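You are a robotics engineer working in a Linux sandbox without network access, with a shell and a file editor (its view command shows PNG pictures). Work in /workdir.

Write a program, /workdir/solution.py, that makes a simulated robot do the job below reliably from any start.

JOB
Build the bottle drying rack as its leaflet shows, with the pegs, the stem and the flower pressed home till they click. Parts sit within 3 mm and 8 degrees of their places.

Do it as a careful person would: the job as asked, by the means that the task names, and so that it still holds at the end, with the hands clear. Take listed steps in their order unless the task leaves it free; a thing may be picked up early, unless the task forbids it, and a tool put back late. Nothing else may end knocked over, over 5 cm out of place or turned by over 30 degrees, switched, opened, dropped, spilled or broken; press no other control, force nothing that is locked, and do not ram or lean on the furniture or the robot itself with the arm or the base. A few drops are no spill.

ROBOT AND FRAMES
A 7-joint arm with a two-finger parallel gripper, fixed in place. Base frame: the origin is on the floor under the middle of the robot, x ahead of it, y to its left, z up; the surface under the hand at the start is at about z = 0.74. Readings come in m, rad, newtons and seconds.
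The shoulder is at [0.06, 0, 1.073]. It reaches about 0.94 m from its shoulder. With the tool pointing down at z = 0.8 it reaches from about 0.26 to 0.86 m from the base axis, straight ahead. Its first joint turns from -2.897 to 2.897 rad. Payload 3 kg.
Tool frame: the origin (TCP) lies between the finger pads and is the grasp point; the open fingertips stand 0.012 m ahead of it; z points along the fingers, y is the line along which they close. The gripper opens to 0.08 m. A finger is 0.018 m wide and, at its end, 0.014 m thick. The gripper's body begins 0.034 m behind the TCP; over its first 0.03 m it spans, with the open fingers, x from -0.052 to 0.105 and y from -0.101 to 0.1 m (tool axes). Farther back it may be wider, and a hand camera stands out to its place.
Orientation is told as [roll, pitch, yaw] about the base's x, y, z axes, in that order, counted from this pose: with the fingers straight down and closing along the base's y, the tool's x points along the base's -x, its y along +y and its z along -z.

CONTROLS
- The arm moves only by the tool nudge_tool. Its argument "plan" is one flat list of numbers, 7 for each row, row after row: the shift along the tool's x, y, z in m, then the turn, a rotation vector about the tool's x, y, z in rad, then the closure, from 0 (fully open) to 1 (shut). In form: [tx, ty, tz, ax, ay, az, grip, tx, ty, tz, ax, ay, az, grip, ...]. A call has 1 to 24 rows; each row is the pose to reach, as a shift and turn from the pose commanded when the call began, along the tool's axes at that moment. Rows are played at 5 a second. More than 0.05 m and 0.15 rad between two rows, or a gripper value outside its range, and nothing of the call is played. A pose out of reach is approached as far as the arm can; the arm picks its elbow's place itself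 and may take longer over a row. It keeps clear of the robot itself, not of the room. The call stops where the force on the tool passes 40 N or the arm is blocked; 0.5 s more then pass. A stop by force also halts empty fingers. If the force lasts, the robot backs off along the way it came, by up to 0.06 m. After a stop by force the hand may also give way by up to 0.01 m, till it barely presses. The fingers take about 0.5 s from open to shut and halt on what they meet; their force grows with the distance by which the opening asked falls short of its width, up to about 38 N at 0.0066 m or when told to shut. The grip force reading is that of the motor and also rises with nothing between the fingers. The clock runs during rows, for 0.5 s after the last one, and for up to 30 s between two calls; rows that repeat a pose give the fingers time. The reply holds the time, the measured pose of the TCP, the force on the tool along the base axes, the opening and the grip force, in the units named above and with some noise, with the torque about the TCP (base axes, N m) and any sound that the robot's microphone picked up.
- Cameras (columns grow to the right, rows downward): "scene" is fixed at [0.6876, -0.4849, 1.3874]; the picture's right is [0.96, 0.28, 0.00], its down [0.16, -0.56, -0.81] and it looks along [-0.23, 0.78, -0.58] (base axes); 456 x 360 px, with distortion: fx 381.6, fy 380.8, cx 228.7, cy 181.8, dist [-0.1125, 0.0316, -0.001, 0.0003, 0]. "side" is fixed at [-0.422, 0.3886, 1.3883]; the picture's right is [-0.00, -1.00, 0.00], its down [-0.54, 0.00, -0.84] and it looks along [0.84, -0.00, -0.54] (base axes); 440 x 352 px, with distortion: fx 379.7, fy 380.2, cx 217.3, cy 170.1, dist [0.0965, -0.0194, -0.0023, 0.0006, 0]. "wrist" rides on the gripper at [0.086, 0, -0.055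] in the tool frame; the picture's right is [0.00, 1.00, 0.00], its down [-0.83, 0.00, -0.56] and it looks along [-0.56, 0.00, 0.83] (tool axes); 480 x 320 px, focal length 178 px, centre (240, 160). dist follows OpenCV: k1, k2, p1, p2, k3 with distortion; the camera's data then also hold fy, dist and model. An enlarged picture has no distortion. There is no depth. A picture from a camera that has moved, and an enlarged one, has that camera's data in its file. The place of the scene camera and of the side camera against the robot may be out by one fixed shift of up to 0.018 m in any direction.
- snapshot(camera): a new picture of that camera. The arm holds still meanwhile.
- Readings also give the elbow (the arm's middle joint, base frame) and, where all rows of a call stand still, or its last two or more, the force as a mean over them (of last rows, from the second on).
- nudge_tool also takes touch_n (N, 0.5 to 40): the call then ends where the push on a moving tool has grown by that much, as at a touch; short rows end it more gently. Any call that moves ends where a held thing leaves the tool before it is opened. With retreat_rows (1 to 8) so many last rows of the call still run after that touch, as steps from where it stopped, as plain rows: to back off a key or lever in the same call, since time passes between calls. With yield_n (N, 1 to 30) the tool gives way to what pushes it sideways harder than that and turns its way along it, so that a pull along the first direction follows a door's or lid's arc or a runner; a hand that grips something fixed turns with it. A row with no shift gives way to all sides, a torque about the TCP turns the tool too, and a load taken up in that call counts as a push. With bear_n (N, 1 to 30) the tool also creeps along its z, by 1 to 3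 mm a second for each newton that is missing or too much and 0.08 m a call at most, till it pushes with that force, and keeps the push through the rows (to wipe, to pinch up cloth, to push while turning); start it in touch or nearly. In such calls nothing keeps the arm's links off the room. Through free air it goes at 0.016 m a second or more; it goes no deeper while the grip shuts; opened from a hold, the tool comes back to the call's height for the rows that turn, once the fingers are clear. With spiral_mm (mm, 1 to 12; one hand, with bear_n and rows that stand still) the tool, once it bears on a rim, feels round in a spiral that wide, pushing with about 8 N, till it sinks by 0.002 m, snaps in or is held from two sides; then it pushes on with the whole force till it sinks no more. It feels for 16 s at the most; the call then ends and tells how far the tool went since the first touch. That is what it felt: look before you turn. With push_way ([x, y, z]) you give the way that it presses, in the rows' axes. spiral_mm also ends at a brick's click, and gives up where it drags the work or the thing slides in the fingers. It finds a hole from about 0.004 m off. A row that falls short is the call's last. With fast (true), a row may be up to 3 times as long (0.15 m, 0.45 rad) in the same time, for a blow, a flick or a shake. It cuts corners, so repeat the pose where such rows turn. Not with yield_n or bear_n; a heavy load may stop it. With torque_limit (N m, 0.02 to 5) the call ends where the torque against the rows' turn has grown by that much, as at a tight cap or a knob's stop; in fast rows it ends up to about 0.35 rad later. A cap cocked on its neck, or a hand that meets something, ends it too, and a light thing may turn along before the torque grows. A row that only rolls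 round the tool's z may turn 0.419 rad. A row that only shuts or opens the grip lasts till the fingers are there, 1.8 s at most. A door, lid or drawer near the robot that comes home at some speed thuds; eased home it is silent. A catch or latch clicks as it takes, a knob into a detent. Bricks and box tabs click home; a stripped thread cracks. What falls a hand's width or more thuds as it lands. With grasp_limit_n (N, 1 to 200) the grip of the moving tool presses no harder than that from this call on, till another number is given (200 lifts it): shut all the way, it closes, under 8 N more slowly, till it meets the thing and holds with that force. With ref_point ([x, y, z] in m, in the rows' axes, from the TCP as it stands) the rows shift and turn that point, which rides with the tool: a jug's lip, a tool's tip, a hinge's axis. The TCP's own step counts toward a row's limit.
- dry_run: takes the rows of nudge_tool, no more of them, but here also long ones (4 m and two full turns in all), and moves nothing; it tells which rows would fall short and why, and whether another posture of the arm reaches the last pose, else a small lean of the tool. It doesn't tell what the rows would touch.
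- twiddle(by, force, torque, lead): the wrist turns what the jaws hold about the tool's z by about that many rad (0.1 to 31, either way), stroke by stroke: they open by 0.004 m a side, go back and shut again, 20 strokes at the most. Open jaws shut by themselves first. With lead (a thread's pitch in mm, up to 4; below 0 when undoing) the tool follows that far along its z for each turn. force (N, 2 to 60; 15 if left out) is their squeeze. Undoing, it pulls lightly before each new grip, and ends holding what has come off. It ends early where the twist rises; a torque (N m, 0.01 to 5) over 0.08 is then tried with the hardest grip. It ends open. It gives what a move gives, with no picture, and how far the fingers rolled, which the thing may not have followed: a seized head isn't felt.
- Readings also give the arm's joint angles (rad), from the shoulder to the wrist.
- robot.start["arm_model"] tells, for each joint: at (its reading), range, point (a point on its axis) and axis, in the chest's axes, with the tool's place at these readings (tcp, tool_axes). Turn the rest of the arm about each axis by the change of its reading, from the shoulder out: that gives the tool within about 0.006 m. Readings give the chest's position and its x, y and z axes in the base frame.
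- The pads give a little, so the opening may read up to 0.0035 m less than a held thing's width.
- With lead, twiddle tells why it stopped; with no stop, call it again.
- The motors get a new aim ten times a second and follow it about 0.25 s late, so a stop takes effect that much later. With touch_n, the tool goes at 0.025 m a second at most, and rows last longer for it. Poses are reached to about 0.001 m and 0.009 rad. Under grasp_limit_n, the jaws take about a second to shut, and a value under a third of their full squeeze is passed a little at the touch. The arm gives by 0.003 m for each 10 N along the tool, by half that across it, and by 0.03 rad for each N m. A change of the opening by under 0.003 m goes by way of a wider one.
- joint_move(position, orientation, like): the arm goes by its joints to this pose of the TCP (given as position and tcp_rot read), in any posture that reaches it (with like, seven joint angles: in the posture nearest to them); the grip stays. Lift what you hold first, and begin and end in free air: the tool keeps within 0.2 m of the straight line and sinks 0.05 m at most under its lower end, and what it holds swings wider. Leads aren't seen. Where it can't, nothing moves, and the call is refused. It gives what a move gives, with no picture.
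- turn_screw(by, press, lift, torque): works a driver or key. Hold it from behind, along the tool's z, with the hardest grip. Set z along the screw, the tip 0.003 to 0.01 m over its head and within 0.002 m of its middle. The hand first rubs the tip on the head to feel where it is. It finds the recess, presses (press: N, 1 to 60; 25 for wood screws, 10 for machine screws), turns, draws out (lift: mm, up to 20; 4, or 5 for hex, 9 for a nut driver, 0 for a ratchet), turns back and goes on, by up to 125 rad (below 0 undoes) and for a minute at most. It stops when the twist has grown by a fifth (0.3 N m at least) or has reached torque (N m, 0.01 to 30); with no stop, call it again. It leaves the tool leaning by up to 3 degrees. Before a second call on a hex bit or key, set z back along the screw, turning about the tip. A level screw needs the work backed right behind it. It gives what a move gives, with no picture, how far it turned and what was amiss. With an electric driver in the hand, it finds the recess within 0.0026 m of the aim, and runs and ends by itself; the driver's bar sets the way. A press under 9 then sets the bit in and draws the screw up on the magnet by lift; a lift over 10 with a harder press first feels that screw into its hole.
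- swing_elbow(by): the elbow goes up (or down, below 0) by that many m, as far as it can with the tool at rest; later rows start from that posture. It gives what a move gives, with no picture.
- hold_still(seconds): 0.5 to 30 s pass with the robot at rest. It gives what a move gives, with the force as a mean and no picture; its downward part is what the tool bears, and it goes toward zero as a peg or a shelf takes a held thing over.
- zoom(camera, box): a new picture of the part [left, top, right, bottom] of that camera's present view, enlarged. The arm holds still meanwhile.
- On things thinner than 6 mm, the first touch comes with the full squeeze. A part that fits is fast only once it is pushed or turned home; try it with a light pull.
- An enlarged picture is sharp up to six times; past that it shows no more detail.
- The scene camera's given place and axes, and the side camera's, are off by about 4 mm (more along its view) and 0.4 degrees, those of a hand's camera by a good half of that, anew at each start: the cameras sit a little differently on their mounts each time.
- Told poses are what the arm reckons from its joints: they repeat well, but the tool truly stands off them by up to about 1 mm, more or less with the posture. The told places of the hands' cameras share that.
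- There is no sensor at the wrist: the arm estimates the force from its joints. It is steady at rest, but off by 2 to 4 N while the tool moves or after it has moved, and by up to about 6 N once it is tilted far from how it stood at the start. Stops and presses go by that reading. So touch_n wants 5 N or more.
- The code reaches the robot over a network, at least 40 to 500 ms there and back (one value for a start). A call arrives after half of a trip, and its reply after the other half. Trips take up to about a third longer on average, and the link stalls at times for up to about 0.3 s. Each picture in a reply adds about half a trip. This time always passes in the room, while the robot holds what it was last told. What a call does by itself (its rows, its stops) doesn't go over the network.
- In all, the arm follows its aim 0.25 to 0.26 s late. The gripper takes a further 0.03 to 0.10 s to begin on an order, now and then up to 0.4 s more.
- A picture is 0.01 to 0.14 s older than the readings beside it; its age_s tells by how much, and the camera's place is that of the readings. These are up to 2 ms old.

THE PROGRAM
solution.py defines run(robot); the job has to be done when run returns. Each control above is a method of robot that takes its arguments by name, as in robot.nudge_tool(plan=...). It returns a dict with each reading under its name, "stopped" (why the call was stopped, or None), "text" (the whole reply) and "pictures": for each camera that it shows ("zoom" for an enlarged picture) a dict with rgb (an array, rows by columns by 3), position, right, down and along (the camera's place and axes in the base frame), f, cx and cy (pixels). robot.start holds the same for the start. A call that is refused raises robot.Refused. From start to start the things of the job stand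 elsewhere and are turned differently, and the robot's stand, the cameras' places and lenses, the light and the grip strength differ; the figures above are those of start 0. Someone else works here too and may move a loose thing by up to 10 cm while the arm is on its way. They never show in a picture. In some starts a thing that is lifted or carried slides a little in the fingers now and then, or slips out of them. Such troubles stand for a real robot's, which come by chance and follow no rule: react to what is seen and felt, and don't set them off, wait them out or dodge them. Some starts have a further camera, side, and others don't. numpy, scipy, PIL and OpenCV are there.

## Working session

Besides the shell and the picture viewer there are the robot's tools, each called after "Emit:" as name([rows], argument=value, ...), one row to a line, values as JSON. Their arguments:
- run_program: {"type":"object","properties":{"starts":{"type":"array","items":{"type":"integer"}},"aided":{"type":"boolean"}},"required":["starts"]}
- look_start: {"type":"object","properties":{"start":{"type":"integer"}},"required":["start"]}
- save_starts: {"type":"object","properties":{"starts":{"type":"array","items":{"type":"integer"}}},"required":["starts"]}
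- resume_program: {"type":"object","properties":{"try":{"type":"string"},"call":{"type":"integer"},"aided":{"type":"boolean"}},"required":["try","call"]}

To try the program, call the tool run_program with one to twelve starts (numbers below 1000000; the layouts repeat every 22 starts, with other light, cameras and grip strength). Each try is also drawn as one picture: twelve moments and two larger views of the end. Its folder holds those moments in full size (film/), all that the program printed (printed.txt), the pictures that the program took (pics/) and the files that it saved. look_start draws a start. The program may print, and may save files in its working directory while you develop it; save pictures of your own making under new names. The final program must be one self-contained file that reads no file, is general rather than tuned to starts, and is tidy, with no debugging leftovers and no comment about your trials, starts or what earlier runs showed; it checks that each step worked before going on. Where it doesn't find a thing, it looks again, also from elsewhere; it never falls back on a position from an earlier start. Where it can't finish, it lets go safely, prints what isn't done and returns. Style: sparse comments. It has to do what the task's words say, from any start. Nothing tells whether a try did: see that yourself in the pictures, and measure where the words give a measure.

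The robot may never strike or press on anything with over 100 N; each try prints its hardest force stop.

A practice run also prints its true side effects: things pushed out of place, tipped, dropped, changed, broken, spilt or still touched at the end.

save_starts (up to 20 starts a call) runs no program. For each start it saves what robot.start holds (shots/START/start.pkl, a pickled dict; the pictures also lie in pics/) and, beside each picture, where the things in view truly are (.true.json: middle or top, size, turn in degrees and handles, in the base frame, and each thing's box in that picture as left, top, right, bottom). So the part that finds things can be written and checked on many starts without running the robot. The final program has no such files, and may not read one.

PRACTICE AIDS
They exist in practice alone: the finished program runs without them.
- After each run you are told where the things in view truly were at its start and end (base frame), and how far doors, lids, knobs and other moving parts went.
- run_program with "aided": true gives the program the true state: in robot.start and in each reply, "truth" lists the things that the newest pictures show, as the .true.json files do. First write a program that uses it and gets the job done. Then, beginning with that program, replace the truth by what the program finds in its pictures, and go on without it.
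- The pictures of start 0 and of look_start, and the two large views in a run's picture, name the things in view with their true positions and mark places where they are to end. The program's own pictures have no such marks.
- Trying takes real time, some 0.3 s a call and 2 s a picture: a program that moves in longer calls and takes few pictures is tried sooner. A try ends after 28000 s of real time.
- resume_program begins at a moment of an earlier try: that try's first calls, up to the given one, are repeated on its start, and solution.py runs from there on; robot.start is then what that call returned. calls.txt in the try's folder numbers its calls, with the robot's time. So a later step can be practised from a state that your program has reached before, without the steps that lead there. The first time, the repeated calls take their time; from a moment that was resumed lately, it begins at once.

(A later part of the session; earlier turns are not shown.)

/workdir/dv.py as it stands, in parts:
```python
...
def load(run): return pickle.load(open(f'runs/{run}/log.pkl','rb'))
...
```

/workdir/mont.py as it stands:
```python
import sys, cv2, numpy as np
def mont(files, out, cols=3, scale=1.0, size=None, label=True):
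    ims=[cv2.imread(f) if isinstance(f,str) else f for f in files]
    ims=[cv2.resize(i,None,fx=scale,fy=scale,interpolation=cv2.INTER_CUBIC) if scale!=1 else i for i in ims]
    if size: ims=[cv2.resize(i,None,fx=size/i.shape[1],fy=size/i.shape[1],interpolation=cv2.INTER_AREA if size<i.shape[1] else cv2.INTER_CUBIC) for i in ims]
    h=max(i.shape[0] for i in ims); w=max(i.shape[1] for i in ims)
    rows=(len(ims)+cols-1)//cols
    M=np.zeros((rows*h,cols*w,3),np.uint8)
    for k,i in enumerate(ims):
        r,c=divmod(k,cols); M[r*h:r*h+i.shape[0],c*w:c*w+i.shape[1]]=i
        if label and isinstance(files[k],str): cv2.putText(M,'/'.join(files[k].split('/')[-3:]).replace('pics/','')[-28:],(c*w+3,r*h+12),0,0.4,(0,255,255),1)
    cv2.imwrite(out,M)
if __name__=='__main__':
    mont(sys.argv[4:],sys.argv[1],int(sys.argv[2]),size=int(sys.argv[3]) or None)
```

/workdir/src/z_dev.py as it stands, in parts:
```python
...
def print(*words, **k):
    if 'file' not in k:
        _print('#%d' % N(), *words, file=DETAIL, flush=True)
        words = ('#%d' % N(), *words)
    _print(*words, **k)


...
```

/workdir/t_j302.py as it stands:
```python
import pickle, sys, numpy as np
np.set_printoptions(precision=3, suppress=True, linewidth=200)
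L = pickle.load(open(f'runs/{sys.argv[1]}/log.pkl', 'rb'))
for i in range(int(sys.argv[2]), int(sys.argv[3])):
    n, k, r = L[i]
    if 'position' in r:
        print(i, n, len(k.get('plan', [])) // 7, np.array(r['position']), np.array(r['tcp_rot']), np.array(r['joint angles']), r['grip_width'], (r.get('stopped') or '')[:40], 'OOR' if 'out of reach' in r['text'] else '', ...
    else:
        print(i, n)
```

Emit:
run_program(starts=[302,304,306,308,309,310,311,312], aided=true)

```text
start 302: the program crashed; ended at 1749 s after 890 calls; force stops 0; side effects: none; picture: runs/039_start302/film.png
truly, at the start (base frame, m): drying rack base middle [0.432, 0.411, 0.756], turned -48.0 degrees; plate hoop middle [0.053, 0.631, 0.782], turned -46.0 degrees; plate hoop middle [0.084, 0.599, 0.782], turned -46.0 degrees; plate hoop middle [0.115, 0.566, 0.782], turned -46.0 degrees; plate hoop middle [0.146, 0.533, 0.782], turned -46.0 degrees; plate hoop middle [0.177, 0.501, 0.782], turned -46.0 degrees; wide branch ring middle [0.091, 0.798, 0.757], turned -157.0 degrees; narrow branch ring middle [0.016, 0.714, 0.757], turned -166.0 degrees; spacer sleeve middle [0.194, 0.681, 0.764], turned 23.0 degrees; spoon pot middle [0.722, 0.222, 0.784], turned -148.0 degrees; short bottle peg middle [0.524, 0.163, 0.788], turned -45.0 degrees; short bottle peg middle [0.636, 0.049, 0.788], turned -45.0 degrees; short bottle peg middle [0.651, 0.177, 0.788], turned -45.0 degrees; tall bottle peg middle [0.58, 0.106, 0.811], turned -45.0 degrees; tall bottle peg middle [0.594, 0.233, 0.811], turned -45.0 degrees; tall bottle peg middle [0.707, 0.12, 0.811], turned -45.0 degrees
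truly, at the end (base frame, m): drying rack base middle [0.432, 0.411, 0.756], turned -48.0 degrees; plate hoop middle [0.307, 0.48, 0.797], turned -47.0 degrees; plate hoop middle [0.327, 0.458, 0.797], turned -47.0 degrees; plate hoop middle [0.347, 0.435, 0.797], turned -47.0 degrees; plate hoop middle [0.367, 0.413, 0.797], turned -47.0 degrees; plate hoop middle [0.387, 0.39, 0.797], turned -47.0 degrees; wide branch ring middle [0.402, 0.524, 0.862], turned 137.0 degrees; narrow branch ring middle [0.402, 0.524, 0.928], turned 136.0 degrees; spacer sleeve middle [0.402, 0.524, 0.891], turned 6.0 degrees; spoon pot middle [0.464, 0.459, 0.799], turned 160.0 degrees; short bottle peg middle [0.427, 0.32, 0.803], turned 54.0 degrees; short bottle peg middle [0.525, 0.406, 0.803], turned 141.0 degrees; short bottle peg middle [0.476, 0.363, 0.803], turned -88.0 degrees; tall bottle peg middle [0.519, 0.314, 0.826], turned -47.0 degrees; tall bottle peg middle [0.47, 0.271, 0.826], turned -47.0 degrees; tall bottle peg middle [0.568, 0.357, 0.826], turned -7.0 degrees
#363 DROPPED flower [0.3574 0.4561 1.0055] width 0.0
#363 flower: test drop
#411 flower: a hoop had to be laid down elsewhere
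#439 flower: the hand met something at the hoop
#467 flower: the hand met something at the hoop
#508 flower: a hoop had to be laid down elsewhere
#546 flower: a hoop had to be laid down elsewhere
#575 flower: the hand met something at the hoop
#612 flower: a hoop had to be laid down elsewhere
#649 flower: a hoop had to be laid down elsewhere
#823 flower: a flower had to be laid down elsewhere
#890 built
#890 calls 891 real 3985 s sim 1748.5 {'nudge_tool': 2364, 'snapshot': 182, 'zoom': 121, 'joint_move': 14}
Traceback (most recent call last):
  File "solution.py", line 2210, in run
    raise RuntimeError('practice build')
RuntimeError: practice build

start 304: the program crashed; ended at 3201 s after 1369 calls; force stops 1, the hardest at 45 N; side effects: none; picture: runs/039_start304/film.png
truly, at the start (base frame, m): drying rack base middle [0.58, -0.149, 0.756], turned -88.0 degrees; plate hoop middle [0.478, 0.253, 0.782], turned -90.0 degrees; plate hoop middle [0.478, 0.208, 0.782], turned -90.0 degrees; plate hoop middle [0.478, 0.163, 0.782], turned -90.0 degrees; plate hoop middle [0.478, 0.118, 0.782], turned -90.0 degrees; plate hoop middle [0.478, 0.073, 0.782], turned -90.0 degrees; wide branch ring middle [0.803, 0.222, 0.757], turned -153.0 degrees; narrow branch ring middle [0.802, 0.103, 0.757], turned 117.0 degrees; spacer sleeve middle [0.554, 0.086, 0.764], turned -133.0 degrees; spoon pot middle [0.768, -0.5, 0.78], turned -103.0 degrees; short bottle peg middle [0.465, -0.419, 0.788], turned -89.0 degrees; short bottle peg middle [0.467, -0.579, 0.788], turned -89.0 degrees; short bottle peg middle [0.566, -0.498, 0.788], turned -89.0 degrees; tall bottle peg middle [0.466, -0.499, 0.811], turned -89.0 degrees; tall bottle peg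 middle [0.565, -0.418, 0.811], turned -89.0 degrees; tall bottle peg middle [0.567, -0.578, 0.811], turned -89.0 degrees
truly, at the end (base frame, m): drying rack base middle [0.583, -0.143, 0.756], turned -86.0 degrees; plate hoop middle [0.527, -0.015, 0.797], turned -86.0 degrees; plate hoop middle [0.528, -0.037, 0.797], turned -86.0 degrees; plate hoop middle [0.53, -0.067, 0.797], turned -86.0 degrees; plate hoop middle [0.535, -0.135, 0.797], turned -86.0 degrees; plate hoop middle [0.533, -0.105, 0.797], turned -86.0 degrees; wide branch ring middle [0.629, -0.035, 0.862], turned -86.0 degrees; narrow branch ring middle [0.628, -0.035, 0.928], turned -176.0 degrees; spacer sleeve middle [0.629, -0.035, 0.891], turned -113.0 degrees; spoon pot middle [0.638, -0.124, 0.799], turned 118.0 degrees; short bottle peg middle [0.523, -0.212, 0.803], turned 19.0 degrees; short bottle peg middle [0.652, -0.204, 0.803], turned 109.0 degrees; short bottle peg middle [0.587, -0.208, 0.803], turned -132.0 degrees; tall bottle peg middle [0.591, -0.273, 0.826], turned -61.0 degrees; tall bottle peg middle [0.526, -0.277, 0.826], turned -101.0 degrees; tall bottle peg middle [0.656, -0.269, 0.826], turned 135.0 degrees
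#369 DROPPED flower [ 0.619  -0.1579  1.0057] width 0.0
#369 flower: test drop
#412 flower: a narrow ring had to be laid down elsewhere
#451 flower: a sleeve had to be laid down elsewhere
#490 flower: a wide ring had to be laid down elsewhere
#529 flower: a hoop had to be laid down elsewhere
#567 flower: a hoop had to be laid down elsewhere
#610 flower: a pot had to be laid down elsewhere
#815 flower: a flower had to be laid down elsewhere
#873 flower: the flower is not in the hand as it should be
#928 flower: a narrow ring had to be laid down elsewhere
#973 flower: a sleeve had to be laid down elsewhere
#1018 flower: a wide ring had to be laid down elsewhere
#1069 flower: a pot had to be laid down elsewhere
#1232 flower: a flower had to be laid down elsewhere
#1275 flower: a flower had to be laid down elsewhere
#1329 flower: a flower had to be laid down elsewhere
#1368 ENOUGH time
#1368 calls 1369 real 6202 s sim 3200.5 {'nudge_tool': 4111, 'snapshot': 355, 'zoom': 196, 'joint_move': 52}
Traceback (most recent call last):
  File "solution.py", line 2210, in run
    raise RuntimeError('practice build')
RuntimeError: practice build

start 306: the program crashed; ended at 2749 s after 1183 calls; force stops 0; side effects: none; picture: runs/039_start306/film.png
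truly, at the start (base frame, m): drying rack base middle [0.508, -0.168, 0.756], turned -91.0 degrees; plate hoop middle [0.378, 0.253, 0.782], turned -90.0 degrees; plate hoop middle [0.378, 0.208, 0.782], turned -90.0 degrees; plate hoop middle [0.378, 0.163, 0.782], turned -90.0 degrees; plate hoop middle [0.378, 0.118, 0.782], turned -90.0 degrees; plate hoop middle [0.378, 0.073, 0.782], turned -90.0 degrees; wide branch ring middle [0.486, 0.151, 0.761], turned 28.0 degrees; narrow branch ring middle [0.506, 0.363, 0.757], turned 42.0 degrees; spacer sleeve middle [0.742, 0.189, 0.76], turned -48.0 degrees; spoon pot middle [0.598, -0.518, 0.784], turned -80.0 degrees; short bottle peg middle [0.368, -0.412, 0.788], turned -90.0 degrees; short bottle peg middle [0.368, -0.572, 0.788], turned -90.0 degrees; short bottle peg middle [0.468, -0.492, 0.788], turned -90.0 degrees; tall bottle peg middle [0.368, -0.492, 0.811], turned -90.0 degrees; tall bottle peg middle [0.468, -0.412, 0.811], turned -90.0 degrees; tall bottle peg middle [0.468, -0.572, 0.811], turned -90.0 degrees
truly, at the end (base frame, m): drying rack base middle [0.508, -0.168, 0.756], turned -91.0 degrees; plate hoop middle [0.461, -0.123, 0.797], turned -90.0 degrees; plate hoop middle [0.46, -0.153, 0.797], turned -90.0 degrees; plate hoop middle [0.461, -0.093, 0.797], turned 90.0 degrees; plate hoop middle [0.462, -0.034, 0.797], turned -90.0 degrees; plate hoop middle [0.461, -0.062, 0.797], turned -90.0 degrees; wide branch ring middle [0.562, -0.064, 0.862], turned 0.0 degrees; narrow branch ring middle [0.561, -0.065, 0.928], turned -91.0 degrees; spacer sleeve middle [0.562, -0.064, 0.891], turned -10.0 degrees; spoon pot middle [0.563, -0.154, 0.799], turned 128.0 degrees; short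 bottle peg middle [0.443, -0.233, 0.803], turned 8.0 degrees; short bottle peg middle [0.572, -0.234, 0.803], turned 98.0 degrees; short bottle peg middle [0.507, -0.233, 0.803], turned -133.0 degrees; tall bottle peg middle [0.441, -0.298, 0.826], turned -42.0 degrees; tall bottle peg middle [0.507, -0.299, 0.826], turned -83.0 degrees; tall bottle peg middle [0.571, -0.299, 0.826], turned -42.0 degrees
#362 DROPPED flower [ 0.4829 -0.1062  1.0053] width 0.0
#362 flower: test drop
#421 flower: the hand met something at the hoop
#449 flower: the hand met something at the hoop
#486 flower: a hoop had to be laid down elsewhere
#522 flower: a hoop had to be laid down elsewhere
#558 flower: a hoop had to be laid down elsewhere
#699 flower: a flower had to be laid down elsewhere
#746 flower: a flower had to be laid down elsewhere
#797 flower: a flower had to be laid down elsewhere
#849 flower: a flower had to be laid down elsewhere
#901 flower: a flower had to be laid down elsewhere
#953 flower: a flower had to be laid down elsewhere
#1003 flower: a flower had to be laid down elsewhere
#1062 flower: the flower is not in the hand as it should be
#1182 built
#1182 calls 1183 real 5352 s sim 2748.5 {'nudge_tool': 3289, 'snapshot': 231, 'zoom': 189, 'joint_move': 41}
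Traceback (most recent call last):
  File "solution.py", line 2210, in run
    raise RuntimeError('practice build')
RuntimeError: practice build

start 308: the program crashed; ended at 3204 s after 1427 calls; force stops 0; side effects: none; picture: runs/039_start308/film.png
truly, at the start (base frame, m): drying rack base middle [0.496, 0.293, 0.756], turned 32.0 degrees; plate hoop middle [0.124, 0.552, 0.782], turned -45.0 degrees; plate hoop middle [0.155, 0.52, 0.782], turned -45.0 degrees; plate hoop middle [0.187, 0.489, 0.782], turned -45.0 degrees; plate hoop middle [0.219, 0.457, 0.782], turned -45.0 degrees; plate hoop middle [0.251, 0.425, 0.782], turned -45.0 degrees; wide branch ring middle [0.418, 0.692, 0.757], turned 147.0 degrees; narrow branch ring middle [0.311, 0.809, 0.757], turned -140.0 degrees; spacer sleeve middle [0.408, 0.454, 0.76], turned 73.0 degrees; spoon pot middle [0.795, 0.102, 0.784], turned -21.0 degrees; short bottle peg middle [0.582, 0.08, 0.788], turned -45.0 degrees; short bottle peg middle [0.695, -0.033, 0.788], turned -45.0 degrees; short bottle peg middle [0.709, 0.094, 0.788], turned -45.0 degrees; tall bottle peg middle [0.639, 0.023, 0.811], turned -45.0 degrees; tall bottle peg middle [0.653, 0.151, 0.811], turned -45.0 degrees; tall bottle peg middle [0.766, 0.037, 0.811], turned -45.0 degrees
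truly, at the end (base frame, m): drying rack base middle [0.496, 0.294, 0.756], turned 32.0 degrees; plate hoop middle [0.407, 0.181, 0.797], turned 33.0 degrees; plate hoop middle [0.436, 0.199, 0.797], turned 32.0 degrees; plate hoop middle [0.454, 0.211, 0.797], turned 32.0 degrees; plate hoop middle [0.484, 0.229, 0.797], turned 33.0 degrees; plate hoop middle [0.509, 0.245, 0.797], turned 33.0 degrees; wide branch ring middle [0.379, 0.281, 0.862], turned -58.0 degrees; narrow branch ring middle [0.379, 0.282, 0.928], turned 32.0 degrees; spacer sleeve middle [0.379, 0.282, 0.891], turned -104.0 degrees; spoon pot middle [0.454, 0.332, 0.799], turned -49.0 degrees; short bottle peg middle [0.585, 0.273, 0.803], turned 127.0 degrees; short bottle peg middle [0.516, 0.383, 0.803], turned 136.0 degrees; short bottle peg middle [0.55, 0.328, 0.803], turned -153.0 degrees; tall bottle peg middle [0.606, 0.363, 0.826], turned -74.0 degrees; tall bottle peg middle [0.64, 0.308, 0.826], turned -74.0 degrees; tall bottle peg middle [0.571, 0.418, 0.826], turned -43.0 degrees
#377 DROPPED flower [0.4544 0.2409 1.0057] width 0.0
#377 flower: test drop
#421 flower: a narrow ring had to be laid down elsewhere
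#462 flower: a sleeve had to be laid down elsewhere
#501 flower: a wide ring had to be laid down elsewhere
#531 flower: the hand met something at the hoop
#574 flower: a hoop had to be laid down elsewhere
#612 flower: a hoop had to be laid down elsewhere
#640 flower: the hand met something at the hoop
#669 flower: the hand met something at the hoop
#693 flower: the sleeve has been moved
#731 flower: a pot had to be laid down elsewhere
#885 hoop: the hoop does not go in
#892 hoop: the hoop cannot be put in as it is held
#900 hoop: the hoop cannot be put in as it is held
#995 wide ring: the wide ring is not where it was
#1088 flower: a flower had to be laid down elsewhere
#1130 flower: a flower had to be laid down elsewhere
#1183 flower: a flower had to be laid down elsewhere
#1236 flower: a flower had to be laid down elsewhere
#1288 flower: a flower had to be laid down elsewhere
#1341 flower: a flower had to be laid down elsewhere
#1390 flower: a flower had to be laid down elsewhere
#1427 ENOUGH time
#1427 calls 1428 real 6103 s sim 3203.5 {'nudge_tool': 3815, 'snapshot': 280, 'zoom': 174, 'joint_move': 50}
Traceback (most recent call last):
  File "solution.py", line 2210, in run
    raise RuntimeError('practice build')
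RuntimeError: practice build

start 309: the program crashed; ended at 3201 s after 1265 calls; force stops 1, the hardest at 40 N; side effects: none; picture: runs/039_start309/film.png
truly, at the start (base frame, m): drying rack base middle [0.547, -0.004, 0.756], turned -94.0 degrees; plate hoop middle [0.422, 0.431, 0.782], turned -92.0 degrees; plate hoop middle [0.42, 0.387, 0.782], turned -92.0 degrees; plate hoop middle [0.418, 0.342, 0.782], turned -92.0 degrees; plate hoop middle [0.416, 0.297, 0.782], turned -92.0 degrees; plate hoop middle [0.414, 0.252, 0.782], turned -92.0 degrees; wide branch ring middle [0.561, 0.429, 0.761], turned 132.0 degrees; narrow branch ring middle [0.591, 0.234, 0.761], turned -90.0 degrees; spacer sleeve middle [0.738, 0.349, 0.76], turned 16.0 degrees; spoon pot middle [0.598, -0.438, 0.784], turned -104.0 degrees; short bottle peg middle [0.418, -0.255, 0.788], turned -90.0 degrees; short bottle peg middle [0.418, -0.415, 0.788], turned -90.0 degrees; short bottle peg middle [0.518, -0.335, 0.788], turned -90.0 degrees; tall bottle peg middle [0.418, -0.335, 0.811], turned -90.0 degrees; tall bottle peg middle [0.518, -0.255, 0.811], turned -90.0 degrees; tall bottle peg middle [0.518, -0.415, 0.811], turned -90.0 degrees
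truly, at the end (base frame, m): drying rack base middle [0.552, -0.001, 0.756], turned -96.0 degrees; plate hoop middle [0.506, 0.353, 0.748], turned 71.0 degrees; plate hoop middle [0.488, -0.381, 0.748], turned 152.0 degrees; plate hoop middle [0.505, 0.014, 0.797], turned 84.0 degrees; plate hoop middle [0.508, 0.044, 0.797], turned 84.0 degrees; plate hoop middle [0.608, -0.306, 0.755], turned -125.0 degrees; wide branch ring middle [0.614, 0.098, 0.862], turned 174.0 degrees; narrow branch ring middle [0.614, 0.098, 0.928], turned 173.0 degrees; spacer sleeve middle [0.614, 0.097, 0.891], turned -8.0 degrees; spoon pot middle [0.608, 0.008, 0.799], turned -38.0 degrees; short bottle peg middle [0.481, -0.06, 0.803], turned 7.0 degrees; short bottle peg middle [0.611, -0.073, 0.803], turned 94.0 degrees; short bottle peg middle [0.546, -0.066, 0.803], turned -134.0 degrees; tall bottle peg middle [0.539, -0.131, 0.826], turned -85.0 degrees; tall bottle peg middle [0.475, -0.124, 0.826], turned -95.0 degrees; tall bottle peg middle [0.604, -0.137, 0.826], turned -54.0 degrees
#299 wide ring: the wide ring is not where it was
#404 DROPPED flower [0.4991 0.0048 1.0099] width 0.0
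#404 flower: test drop
#447 flower: a hoop had to be laid down elsewhere
#491 flower: a hoop had to be laid down elsewhere
#520 flower: the hand met something at the hoop
#561 flower: a hoop had to be laid down elsewhere
#693 hoop: a hoop had to be laid down elsewhere
#736 hoop: a hoop had to be laid down elsewhere
#784 hoop: a hoop had to be laid down elsewhere
#828 hoop: a hoop had to be laid down elsewhere
#872 hoop: a hoop had to be laid down elsewhere
#917 hoop: a hoop had to be laid down elsewhere
#961 hoop: a hoop had to be laid down elsewhere
#1005 hoop: a hoop had to be laid down elsewhere
#1048 hoop: a hoop had to be laid down elsewhere
#1096 hoop: a hoop had to be laid down elsewhere
#1139 hoop: a hoop had to be laid down elsewhere
#1177 hoop: the hand met something at the hoop
#1215 hoop: a hoop had to be laid down elsewhere
#1257 hoop: a hoop had to be laid down elsewhere
#1265 ENOUGH time
#1265 calls 1266 real 6123 s sim 3201.0 {'nudge_tool': 3806, 'snapshot': 280, 'zoom': 163, 'joint_move': 31}
Traceback (most recent call last):
  File "solution.py", line 2210, in run
    raise RuntimeError('practice build')
RuntimeError: practice build

start 310: the program did not end by itself; ended at 880 s after 457 calls; force stops 0; side effects: none; picture: runs/039_start310/film.png
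truly, at the start (base frame, m): drying rack base middle [0.193, -0.504, 0.756], turned -42.0 degrees; plate hoop middle [0.446, -0.088, 0.782], turned -135.0 degrees; plate hoop middle [0.414, -0.12, 0.782], turned -135.0 degrees; plate hoop middle [0.383, -0.152, 0.782], turned -135.0 degrees; plate hoop middle [0.351, -0.184, 0.782], turned -135.0 degrees; plate hoop middle [0.319, -0.216, 0.782], turned -135.0 degrees; wide branch ring middle [0.553, -0.181, 0.761], turned 33.0 degrees; narrow branch ring middle [0.598, -0.28, 0.761], turned 166.0 degrees; spacer sleeve middle [0.559, -0.058, 0.76], turned 18.0 degrees; spoon pot middle [0.002, -0.851, 0.784], turned 48.0 degrees; short bottle peg middle [-0.021, -0.554, 0.788], turned -137.0 degrees; short bottle peg middle [-0.139, -0.662, 0.788], turned -137.0 degrees; short bottle peg middle [-0.012, -0.681, 0.788], turned -137.0 degrees; tall bottle peg middle [-0.08, -0.608, 0.811], turned -137.0 degrees; tall bottle peg middle [0.047, -0.627, 0.811], turned -137.0 degrees; tall bottle peg middle [-0.071, -0.736, 0.811], turned -137.0 degrees
truly, at the end (base frame, m): drying rack base middle [0.193, -0.504, 0.756], turned -42.0 degrees; plate hoop middle [0.061, -0.449, 0.797], turned 138.0 degrees; plate hoop middle [0.083, -0.469, 0.797], turned 139.0 degrees; plate hoop middle [0.104, -0.489, 0.797], turned 138.0 degrees; plate hoop middle [0.128, -0.51, 0.797], turned 138.0 degrees; plate hoop middle [0.149, -0.529, 0.797], turned 138.0 degrees; wide branch ring middle [0.15, -0.395, 0.862], turned 47.0 degrees; narrow branch ring middle [0.15, -0.395, 0.928], turned 137.0 degrees; spacer sleeve middle [0.15, -0.396, 0.891], turned -107.0 degrees; spoon pot middle [0.219, -0.454, 0.799], turned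 -25.0 degrees; short bottle peg middle [0.196, -0.596, 0.803], turned -110.0 degrees; short bottle peg middle [0.284, -0.5, 0.803], turned -172.0 degrees; short bottle peg middle [0.241, -0.548, 0.803], turned 128.0 degrees; tall bottle peg middle [0.333, -0.544, 0.826], turned -141.0 degrees; tall bottle peg middle [0.289, -0.592, 0.826], turned 179.0 degrees; tall bottle peg middle [0.245, -0.64, 0.826], turned -81.0 degrees
#377 DROPPED flower [ 0.1803 -0.4534  1.0057] width 0.0
#377 flower: test drop

start 311: the program crashed; ended at 2186 s after 1318 calls; force stops 0; side effects: none; picture: runs/039_start311/film.png
truly, at the start (base frame, m): drying rack base middle [0.405, 0.391, 0.756], turned -45.0 degrees; plate hoop middle [0.018, 0.588, 0.782], turned -45.0 degrees; plate hoop middle [0.049, 0.556, 0.782], turned -45.0 degrees; plate hoop middle [0.081, 0.524, 0.782], turned -45.0 degrees; plate hoop middle [0.113, 0.492, 0.782], turned -45.0 degrees; plate hoop middle [0.145, 0.46, 0.782], turned -45.0 degrees; wide branch ring middle [0.158, 0.817, 0.758], turned 47.0 degrees; narrow branch ring middle [0.226, 0.681, 0.761], turned 67.0 degrees; spacer sleeve middle [0.159, 0.547, 0.764], turned 125.0 degrees; spoon pot middle [0.719, 0.21, 0.784], turned 28.0 degrees; short bottle peg middle [0.486, 0.118, 0.788], turned -48.0 degrees; short bottle peg middle [0.592, -0.002, 0.788], turned -48.0 degrees; short bottle peg middle [0.614, 0.124, 0.788], turned -48.0 degrees; tall bottle peg middle [0.539, 0.058, 0.811], turned -48.0 degrees; tall bottle peg middle [0.561, 0.184, 0.811], turned -48.0 degrees; tall bottle peg middle [0.667, 0.064, 0.811], turned -48.0 degrees
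truly, at the end (base frame, m): drying rack base middle [0.409, 0.394, 0.756], turned -46.0 degrees; plate hoop middle [0.281, 0.458, 0.797], turned -45.0 degrees; plate hoop middle [0.301, 0.436, 0.797], turned -45.0 degrees; plate hoop middle [0.323, 0.414, 0.797], turned -45.0 degrees; plate hoop middle [0.344, 0.393, 0.797], turned -46.0 degrees; plate hoop middle [0.364, 0.371, 0.797], turned -45.0 degrees; wide branch ring middle [0.374, 0.505, 0.862], turned -137.0 degrees; narrow branch ring middle [0.373, 0.505, 0.928], turned 44.0 degrees; spacer sleeve middle [0.374, 0.505, 0.891], turned -163.0 degrees; spoon pot middle [0.438, 0.442, 0.799], turned 18.0 degrees; short bottle peg middle [0.407, 0.302, 0.803], turned 52.0 degrees; short bottle peg middle [0.501, 0.392, 0.803], turned 142.0 degrees; short bottle peg middle [0.454, 0.347, 0.803], turned -89.0 degrees; tall bottle peg middle [0.499, 0.3, 0.826], turned -39.0 degrees; tall bottle peg middle [0.452, 0.255, 0.826], turned -47.0 degrees; tall bottle peg middle [0.546, 0.345, 0.826], turned 12.0 degrees
#366 DROPPED flower [0.3495 0.5159 1.0062] width 0.0
#366 flower: test drop
#413 flower: a narrow ring had to be laid down elsewhere
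#454 flower: a sleeve had to be laid down elsewhere
#503 flower: a wide ring had to be laid down elsewhere
#542 flower: a hoop had to be laid down elsewhere
#701 flower: a flower had to be laid down elsewhere
#965 hoop: the hoop does not stay straight
#1123 hoop: the hoop does not stay straight
#1318 built
#1318 calls 1319 real 4610 s sim 2185.4 {'nudge_tool': 3023, 'snapshot': 144, 'zoom': 223, 'joint_move': 30}
Traceback (most recent call last):
  File "solution.py", line 2210, in run
    raise RuntimeError('practice build')
RuntimeError: practice build

start 312: the program crashed; ended at 3208 s after 1307 calls; force stops 0; side effects: none; picture: runs/039_start312/film.png
truly, at the start (base frame, m): drying rack base middle [0.508, -0.161, 0.756], turned -86.0 degrees; plate hoop middle [0.371, 0.285, 0.782], turned -90.0 degrees; plate hoop middle [0.371, 0.24, 0.782], turned -90.0 degrees; plate hoop middle [0.371, 0.195, 0.782], turned -90.0 degrees; plate hoop middle [0.371, 0.15, 0.782], turned -90.0 degrees; plate hoop middle [0.37, 0.105, 0.782], turned -90.0 degrees; wide branch ring middle [0.697, 0.184, 0.757], turned 0.0 degrees; narrow branch ring middle [0.333, -0.168, 0.757], turned -3.0 degrees; spacer sleeve middle [0.513, 0.259, 0.764], turned -134.0 degrees; spoon pot middle [0.704, -0.487, 0.78], turned -110.0 degrees; short bottle peg middle [0.368, -0.405, 0.788], turned -90.0 degrees; short bottle peg middle [0.368, -0.565, 0.788], turned -90.0 degrees; short bottle peg middle [0.468, -0.485, 0.788], turned -90.0 degrees; tall bottle peg middle [0.368, -0.485, 0.811], turned -90.0 degrees; tall bottle peg middle [0.468, -0.405, 0.811], turned -90.0 degrees; tall bottle peg middle [0.468, -0.565, 0.811], turned -90.0 degrees
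truly, at the end (base frame, m): drying rack base middle [0.508, -0.161, 0.756], turned -86.0 degrees; plate hoop middle [0.45, -0.03, 0.797], turned -85.0 degrees; plate hoop middle [0.452, -0.059, 0.797], turned -85.0 degrees; plate hoop middle [0.454, -0.089, 0.797], turned -85.0 degrees; plate hoop middle [0.456, -0.119, 0.797], turned -85.0 degrees; plate hoop middle [0.459, -0.148, 0.797], turned -85.0 degrees; wide branch ring middle [0.552, -0.052, 0.862], turned 95.0 degrees; narrow branch ring middle [0.552, -0.053, 0.928], turned 4.0 degrees; spacer sleeve middle [0.551, -0.053, 0.891], turned -173.0 degrees; spoon pot middle [0.561, -0.142, 0.799], turned 101.0 degrees; short bottle peg middle [0.513, -0.226, 0.803], turned -108.0 degrees; short bottle peg middle [0.578, -0.221, 0.803], turned -87.0 degrees; short bottle peg middle [0.448, -0.231, 0.803], turned -89.0 degrees; tall bottle peg middle [0.582, -0.286, 0.826], turned -108.0 degrees; tall bottle peg middle [0.518, -0.291, 0.826], turned -98.0 degrees; tall bottle peg middle [0.453, -0.296, 0.826], turned -48.0 degrees
#369 DROPPED flower [ 0.5715 -0.1378  1.0056] width 0.0
#369 flower: test drop
#456 flower: no flower is within reach
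#576 flower: no flower is within reach
#671 flower: no flower is within reach
#756 flower: no flower is within reach
#860 flower: no flower is within reach
#981 flower: no flower is within reach
#1085 flower: no flower is within reach
#1209 flower: no flower is within reach
#1307 ENOUGH time
#1307 calls 1308 real 5715 s sim 3208.3 {'nudge_tool': 3317, 'snapshot': 232, 'zoom': 260, 'joint_move': 15}
Traceback (most recent call last):
  File "solution.py", line 2210, in run
    raise RuntimeError('practice build')
RuntimeError: practice build
```

```bash
cd /workdir; free -m; cat runs/039_start310/printed.txt | tail -5; tail -3 runs/039_start310/calls.txt; grep -A400 DROPPED runs/039_start310/detail.txt | grep -v 'fit[0-9]' | cut -c1-220 | tail -20; tail -3 runs/039_start310/detail.txt | cut -c1-200; ls -la --time-style=full-iso runs/039_start310 | head -20; dmesg 2>/dev/null | tail -5; cat /sys/fs/cgroup/memory.max /sys/fs/cgroup/memory.peak /sys/fs/cgroup/memory.events 2>/dev/null
```

```text
               total        used        free      shared  buff/cache   available
Mem:            3987         420        2918          13         924        3566
Swap:              0           0           0
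#377 DROPPED flower [ 0.1803 -0.4534  1.0057] width 0.0
#377 flower: test drop
455 872.5 s zoom
456 875.8 s nudge_tool
457 879.4 s zoom
#377 DROPPED flower [ 0.1803 -0.4534  1.0057] width 0.0
#377 flower: test drop
#377 STATE regroup flower
#405    examined flower [ 0.1317 -0.5152  0.824 ] 0.02 (array([ 0.1305, -0.5153,  0.813 ]), 1)
#413    examined flower [ 0.7209 -0.5832  0.744 ] 0.12 (array([ 0.6624, -0.5648,  0.7744]), 69)
#421    examined flower [ 0.4059 -0.592   0.7705] 0.21 (array([ 0.3919, -0.579 ,  0.7723]), 101)
#449    examined flower [ 0.4053 -0.5922  0.7705] 0.21 (array([ 0.392 , -0.5794,  0.7733]), 102)
#449      fit439 flower q 0.20 reach 0.024 d(tool) [-2.2 -1.9  1.5] mm rot [11.1 -5.5  2.6] deg z 0.7707
#449      fit440 flower q 0.20 reach 0.003 d(tool) [-0.1 -0.3  0.5] mm rot [-0.2 -0.4 -0. ] deg z 0.7701
#449    examined flower [ 0.4053 -0.5922  0.7705] 0.21 (array([ 0.392 , -0.5794,  0.7733]), 102)
total 4080
drwxr-xr-x   5 agent agent    4096 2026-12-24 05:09:55.676435064 +0000 .
drwxr-xr-x 132 agent agent    4096 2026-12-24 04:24:47.400336079 +0000 ..
-rw-r--r--   1 agent agent    9811 1970-01-01 00:00:00.000000000 +0000 calls.txt
-rw-r--r--   1 agent agent   58559 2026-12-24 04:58:43.602497721 +0000 detail.txt
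drwxr-xr-x   2 agent agent    4096 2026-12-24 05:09:53.240434975 +0000 film
-rw-r--r--   1 agent agent 1651950 1970-01-01 00:00:00.000000000 +0000 film.png
drwxr-xr-x   2 agent agent   12288 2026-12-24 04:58:43.596410500 +0000 fits
drwxr-xr-x   2 agent agent   12288 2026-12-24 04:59:46.320412792 +0000 pics
-rw-r--r--   1 agent agent      79 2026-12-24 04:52:52.874824976 +0000 printed.txt
-rw-r--r--   1 agent agent  102094 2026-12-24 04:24:22.265437536 +0000 solution.py
-rw-r--r--   1 agent agent 2301751 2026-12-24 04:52:52.879718565 +0000 states.pkl
```

```bash
cd /workdir; for s in 306 308; do echo == $s; awk -F'[# ]' '$2>=558' runs/039_start$s/detail.txt | grep -E 'flower' | grep -v -E 'fit[0-9]|STATE|kept' | cut -c1-230 | tail -32; done
```

```text
== 306
#746 flower: a flower had to be laid down elsewhere
#755    inspected flower 0.04 [ 0.1 -0.1 -0.3  0.   0.1 -0.2]
#782    examined flower [0.5197 0.1393 0.754 ] 0.74 (array([0.5215, 0.1427, 0.7639]), 179)
#782 flower at [0.5215 0.1427 0.7639] lean 179 wrist 1.96 tilt 0.90 stretch 0.343 room [1.     0.0152] grasp [0.    0.    0.003] 0.20 later 5.28 12.8s
#797 flower: a flower had to be laid down elsewhere
#806    inspected flower 0.04 [-0.1 -0.1 -0.3  0.4 -0.1 -0. ]
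#833    examined flower [0.5762 0.218  0.7433] 0.75 (array([0.5767, 0.2184, 0.7634]), 179)
#833 flower at [0.5767 0.2184 0.7634] lean 179 wrist 1.26 tilt 0.90 stretch 0.456 room [1.     0.0146] grasp [0.    0.    0.003] 0.20 later 5.31 12.0s
#849 flower: a flower had to be laid down elsewhere
#860    inspected flower 0.04 [ 0.1 -0.2 -0.   0.4  0.2  0.1]
#887    examined flower [0.5454 0.1138 0.7417] 0.75 (array([0.5456, 0.1139, 0.7634]), 179)
#887 flower at [0.5456 0.1139 0.7634] lean 179 wrist 1.66 tilt 0.90 stretch 0.363 room [0.0909 0.0146] grasp [0.    0.    0.003] 0.20 later 5.33 14.7s
#901 flower: a flower had to be laid down elsewhere
#912    inspected flower 0.04 [ 0.3 -0.3 -0.3  0.9  0.7 -0.3]
#939    examined flower [0.5624 0.204  0.7421] 0.74 (array([0.5622, 0.2043, 0.7633]), 179)
#939 flower at [0.5622 0.2043 0.7633] lean 179 wrist -0.86 tilt 0.50 stretch 0.402 room [1.     0.0111] grasp [0.    0.    0.003] 0.20 later 5.44 12.6s
#953 flower: a flower had to be laid down elsewhere
#963    inspected flower 0.04 [ 0.3 -0.2 -0.4  0.5  0.5 -0.3]
#990    examined flower [0.4968 0.0745 0.7426] 0.76 (array([0.4976, 0.0745, 0.7635]), 179)
#990 flower at [0.4976 0.0745 0.7635] lean 179 wrist 1.13 tilt 0.90 stretch 0.369 room [0.0588 0.0146] grasp [0.    0.    0.003] 0.21 later 5.30 13.1s
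#1003 flower: a flower had to be laid down elsewhere
#1014    inspected flower 0.04 [-0.  -0.1 -0.5  0.3 -0.2  0.1]
#1041    examined flower [0.5482 0.1827 0.76  ] 0.71 (array([0.5421, 0.1797, 0.7539]), 68)
#1041 flower at [0.5421 0.1797 0.7539] lean 68 wrist -0.76 tilt 0.49 stretch 0.533 room [1.     0.0168] grasp [ 0.0005 -0.0014  0.017 ] 0.24 later 0.12 1.5s
#1052    PADS flower 0.6 [-4.9661  0.879   7.7371] [-0.6  0.9  1.8 -0.3  0.2  0.3]
#1054    PADS flower 0.63 [-4.9765  0.5674  7.1794] [-0.7  0.6  1.2 -0.   1.   0. ]
#1062 flower: the flower is not in the hand as it should be
#1071    inspected flower 0.04 [-0.   0.1 -0.3  0.2 -0.4 -0.4]
#1100    examined flower [0.6569 0.0524 0.7517] 0.8 (array([0.6568, 0.0526, 0.7398]), 1)
#1100 flower at [0.6568 0.0526 0.7398] lean 1 wrist -1.15 tilt 0.02 stretch 0.526 room [0.0131 0.0078] grasp [0.0015 0.     0.016 ] 0.00 later 0.04 1.0s
#1113    PADS flower 0.73 [-0.4576 -0.0409  0.3421] [-0.5 -0.   0.3  0.2  0.3 -0. ]
#1115    PADS flower 0.74 [-0.6349  0.1041  0.3775] [-0.6  0.1  0.4  0.2  0.1  0. ]
== 308
#669 flower: the hand met something at the hoop
#693 flower: the sleeve has been moved
#731 flower: a pot had to be laid down elsewhere
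#752 flower at [0.4347 0.2756 0.7786] lean 179 wrist -0.32 tilt 0.70 stretch 0.524 room [0.0007 0.0024] grasp [0.    0.    0.003] 0.20 later 5.93 7.2s
#799    examined flower [0.2572 0.5662 0.7427] 0.73 (array([0.2575, 0.5665, 0.7643]), 179)
#1088 flower: a flower had to be laid down elsewhere
#1097    inspected flower 0.07 [ 0.5 -0.4  0.5  1.8  0.8 -0.1]
#1116 flower at [0.2565 0.5674 0.7638] lean 179 wrist -0.05 tilt 0.90 stretch 0.676 room [1.     0.0152] grasp [0.    0.    0.003] 0.20 later 5.31 12.5s
#1130 flower: a flower had to be laid down elsewhere
#1139    inspected flower 0.07 [ 0.2 -0.2 -0.1  0.6  1.3  1. ]
#1168    examined flower [0.3536 0.5041 0.7449] 0.72 (array([0.3542, 0.505 , 0.7641]), 179)
#1168 flower at [0.3542 0.505  0.7641] lean 179 wrist 1.68 tilt 0.90 stretch 0.439 room [1.     0.0151] grasp [0.    0.    0.003] 0.21 later 5.33 13.7s
#1183 flower: a flower had to be laid down elsewhere
#1194    inspected flower 0.07 [ 0.3 -0.2 -0.4  0.7  0.9  0.9]
#1221    examined flower [0.265  0.6367 0.7431] 0.74 (array([0.2649, 0.6368, 0.7643]), 179)
#1221 flower at [0.2649 0.6368 0.7643] lean 179 wrist 1.38 tilt 0.90 stretch 0.541 room [1.     0.0155] grasp [0.    0.    0.003] 0.20 later 5.29 12.4s
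#1236 flower: a flower had to be laid down elsewhere
#1245    inspected flower 0.07 [ 0.3 -0.5  0.   0.9  0.3  0.5]
#1272    examined flower [0.3254 0.5738 0.7424] 0.71 (array([0.3252, 0.5738, 0.7644]), 179)
#1272 flower at [0.3252 0.5738 0.7644] lean 179 wrist 2.04 tilt 0.90 stretch 0.474 room [1.     0.0158] grasp [0.    0.    0.003] 0.20 later 5.28 12.6s
#1288 flower: a flower had to be laid down elsewhere
#1297    inspected flower 0.06 [-0.1 -0.3 -0.7  0.3 -0.5  0.6]
#1324    examined flower [0.2572 0.6571 0.7431] 0.75 (array([0.2574, 0.6573, 0.7637]), 179)
#1324 flower at [0.2574 0.6573 0.7637] lean 179 wrist 1.13 tilt 0.90 stretch 0.588 room [1.    0.015] grasp [0.    0.    0.003] 0.20 later 5.32 10.7s
#1341 flower: a flower had to be laid down elsewhere
#1350    inspected flower 0.07 [ 0.5 -0.1 -0.   0.3  1.1 -0.1]
#1377    examined flower [0.346  0.5789 0.7558] 0.72 (array([0.3466, 0.5777, 0.7642]), 179)
#1377 flower at [0.3466 0.5777 0.7642] lean 179 wrist 0.88 tilt 0.90 stretch 0.587 room [1.     0.0154] grasp [0.    0.    0.003] 0.20 later 5.29 11.5s
#1390 flower: a flower had to be laid down elsewhere
#1399    inspected flower 0.06 [ 0.6 -0.1  0.5  0.7  0.9 -0.4]
#1426    examined flower [0.2747 0.6198 0.7431] 0.72 (array([0.2746, 0.6201, 0.7643]), 179)
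#1426 flower at [0.2746 0.6201 0.7643] lean 179 wrist 1.91 tilt 0.90 stretch 0.495 room [1.     0.0156] grasp [0.    0.    0.003] 0.20 later 5.31 10.6s
```

```bash
cd /workdir; python3 t_j302.py 039_start308 1166 1186 | cut -c1-200; python3 t_j302.py 039_start306 990 1004 | cut -c1-200; grep -h 'examined flower' runs/03[2-79]*/detail.txt runs/029*/detail.txt | awk '{q=0; for(i=1;i<=NF;i++) if ($i ~ /^0\.[0-9][0-9]?$/ && $(i+1) ~ /array/) q=$i; if (q>0.55) print $NF}' | sort | uniq -c | tr '\n' ' '; for d in runs/037* runs/039* runs/032_start97 runs/029_start92; do echo -n "$d "; grep 'examined flower' $d/detail.txt | awk '{q=0; for(i=1;i<=NF;i++) if ($i ~ /^0\.[0-9][0-9]?$/ && $(i+1) ~ /array/) q=$i; if (q>0.55) printf "%s ", $NF}'; echo; done
```

```text
1166 zoom
1167 nudge_tool 13 [0.384 0.43  1.08 ] [0.004 0.201 1.958] [ 0.063  0.054  0.932  1.986 -0.216  1.251 -0.88 ] 0.044   
1168 zoom
1169 nudge_tool 24 [0.327 0.495 1.079] [ 0.031  0.899 -2.754] [-0.11  -0.396  1.189  2.412 -0.866  0.333 -1.583] 0.034   
1170 nudge_tool 6 [0.327 0.495 0.852] [ 0.03   0.899 -2.758] [-0.757 -1.075  1.852  2.37  -0.902 -0.22  -0.993] 0.034   
1171 snapshot
1172 nudge_tool 12 [0.326 0.495 0.793] [ 0.028  0.89  -2.757] [-0.794 -1.257  1.937  2.318 -0.81  -0.297 -0.923] 0.034   
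1173 zoom
1174 nudge_tool 1 [0.328 0.495 0.791] [ 0.009  0.874 -2.771] [-0.812 -1.253  1.941  2.313 -0.812 -0.316 -0.923] 0.034   
1175 nudge_tool 9 [0.353 0.503 0.77 ] [ 0.009  0.874 -2.773] [-0.899 -1.326  1.97   2.227 -0.782 -0.342 -0.92 ] 0.034   
1176 nudge_tool 1 [0.353 0.503 0.77 ] [ 0.009  0.876 -2.773] [-0.899 -1.326  1.97   2.227 -0.782 -0.342 -0.92 ] 0.0221   
1177 nudge_tool 4 [0.352 0.504 0.8  ] [ 0.008  0.874 -2.773] [-0.888 -1.236  1.936  2.258 -0.838 -0.316 -0.948] 0.0221   
1178 nudge_tool 9 [0.351 0.504 1.12 ] [ 0.009  0.873 -2.773] [-0.021 -0.309  1.068  2.323 -0.805  0.41  -1.726] 0.0221   
1179 nudge_tool 24 [0.288 0.574 1.12 ] [-0.434 -0.351  1.8  ] [-0.103 -0.145  1.29   2.176 -0.096  0.487 -0.428] 0.0221   
1180 nudge_tool 16 [0.268 0.596 0.805] [-0.002 -0.503  1.152] [-1.21  -0.775  2.564  1.983  1.614  0.187 -1.131] 0.0221   
1181 nudge_tool 19 [0.268 0.597 0.773] [ 0.    -0.503  1.152] [-1.127 -0.915  2.468  1.932  1.782  0.276 -1.194] 0.0221 stopped in row 19: the force on the tool  
1182 nudge_tool 1 [0.268 0.597 0.773] [-0.002 -0.503  1.154] [-1.126 -0.915  2.468  1.932  1.782  0.276 -1.196] 0.034   
1183 nudge_tool 5 [0.263 0.586 0.819] [ 0.    -0.503  1.154] [-1.056 -0.789  2.403  2.042  1.663  0.272 -1.117] 0.034   
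1184 nudge_tool 1 [0.263 0.586 0.819] [ 0.    -0.503  1.147] [-1.054 -0.791  2.402  2.042  1.662  0.271 -1.108] 0.044   
1185 nudge_tool 2 [0.259 0.577 0.836] [ 0.    -0.503  1.147] [-1.035 -0.724  2.395  2.093  1.616  0.248 -1.091] 0.044   
990 zoom
991 nudge_tool 24 [0.484 0.1   0.851] [0.026 0.904 2.105] [ 0.508  0.232 -0.009  2.51  -1.274  0.962 -0.515] 0.0351   
992 snapshot
993 nudge_tool 12 [0.482 0.101 0.791] [0.032 0.895 2.11 ] [ 0.508  0.408 -0.017  2.449 -1.354  0.918 -0.386] 0.0351   
994 zoom
995 nudge_tool 1 [0.483 0.1   0.791] [0.007 0.881 2.089] [ 0.501  0.403 -0.021  2.456 -1.368  0.897 -0.37 ] 0.0351   
996 nudge_tool 9 [0.496 0.076 0.769] [0.007 0.881 2.093] [ 0.504  0.475 -0.094  2.421 -1.442  0.843 -0.333] 0.0351   
997 nudge_tool 1 [0.496 0.076 0.769] [0.007 0.881 2.091] [ 0.504  0.475 -0.094  2.421 -1.442  0.843 -0.333] 0.023   
998 nudge_tool 4 [0.496 0.076 0.799] [0.007 0.881 2.091] [ 0.501  0.38  -0.091  2.464 -1.403  0.859 -0.4  ] 0.023   
999 nudge_tool 24 [0.534 0.168 0.804] [-0.307 -0.352  0.721] [ 0.258  0.414 -0.038  2.311 -1.918  0.101  1.459] 0.023   
1000 nudge_tool 5 [0.542 0.19  0.805] [-0.002 -0.498  0.337] [-0.182  0.506  0.398  2.241 -2.187  0.11   1.955] 0.023   
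1001 nudge_tool 19 [0.542 0.19  0.772] [-0.003 -0.498  0.339] [-0.48   0.696  0.682  2.251 -2.194  0.307  1.791] 0.023 stopped in row 19: the force on the tool  
1002 nudge_tool 1 [0.542 0.19  0.772] [-0.003 -0.498  0.339] [-0.48   0.696  0.682  2.251 -2.194  0.307  1.791] 0.0349   
1003 nudge_tool 5 [0.531 0.186 0.819] [-0.003 -0.498  0.339] [-0.508  0.527  0.705  2.337 -2.07   0.223  1.738] 0.0349   
      4 1)       1 144)       3 178)      20 179)       1 2)       1 3)       3 67)      11 68)       1 69)       1 71) runs/037_start300 67) 67) 
runs/037_start301 67) 68) 
runs/037_start302 68) 
runs/037_start303 3) 
runs/037_start304 178) 
runs/037_start305 2) 
runs/037_start306 68) 69) 
runs/037_start307 178) 
runs/039_start302 179) 68) 
runs/039_start304 68) 68) 179) 179) 178) 179) 
runs/039_start306 179) 179) 179) 179) 179) 179) 179) 179) 68) 1) 
runs/039_start308 179) 179) 179) 179) 179) 179) 179) 179) 
runs/039_start309 68) 1) 
runs/039_start310 
runs/039_start311 68) 68) 
runs/039_start312 
runs/032_start97 144) 68) 
runs/029_start92 1) 71) 
```

```bash
cd /workdir; cat > t_p308.py <<'EOF'
import pickle, sys, numpy as np, cv2
from mont import mont
L = pickle.load(open(f'runs/{sys.argv[1]}/log.pkl', 'rb'))
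ims=[]
for i in range(int(sys.argv[2]), int(sys.argv[3])):
    n,k,r=L[i]
    for name,p in r.get('pictures',{}).items():
        if name in ('zoom','wrist'):
            im=cv2.resize(p['rgb'][...,::-1].copy(),(480,320)); cv2.putText(im,f'{i} {n}',(5,20),0,.6,(0,255,255),2); ims.append(im)
print(len(ims)); mont(ims[:12],'v/a.png',4)
EOF
python3 t_p308.py 039_start308 1162 1190
```

```text
5
```

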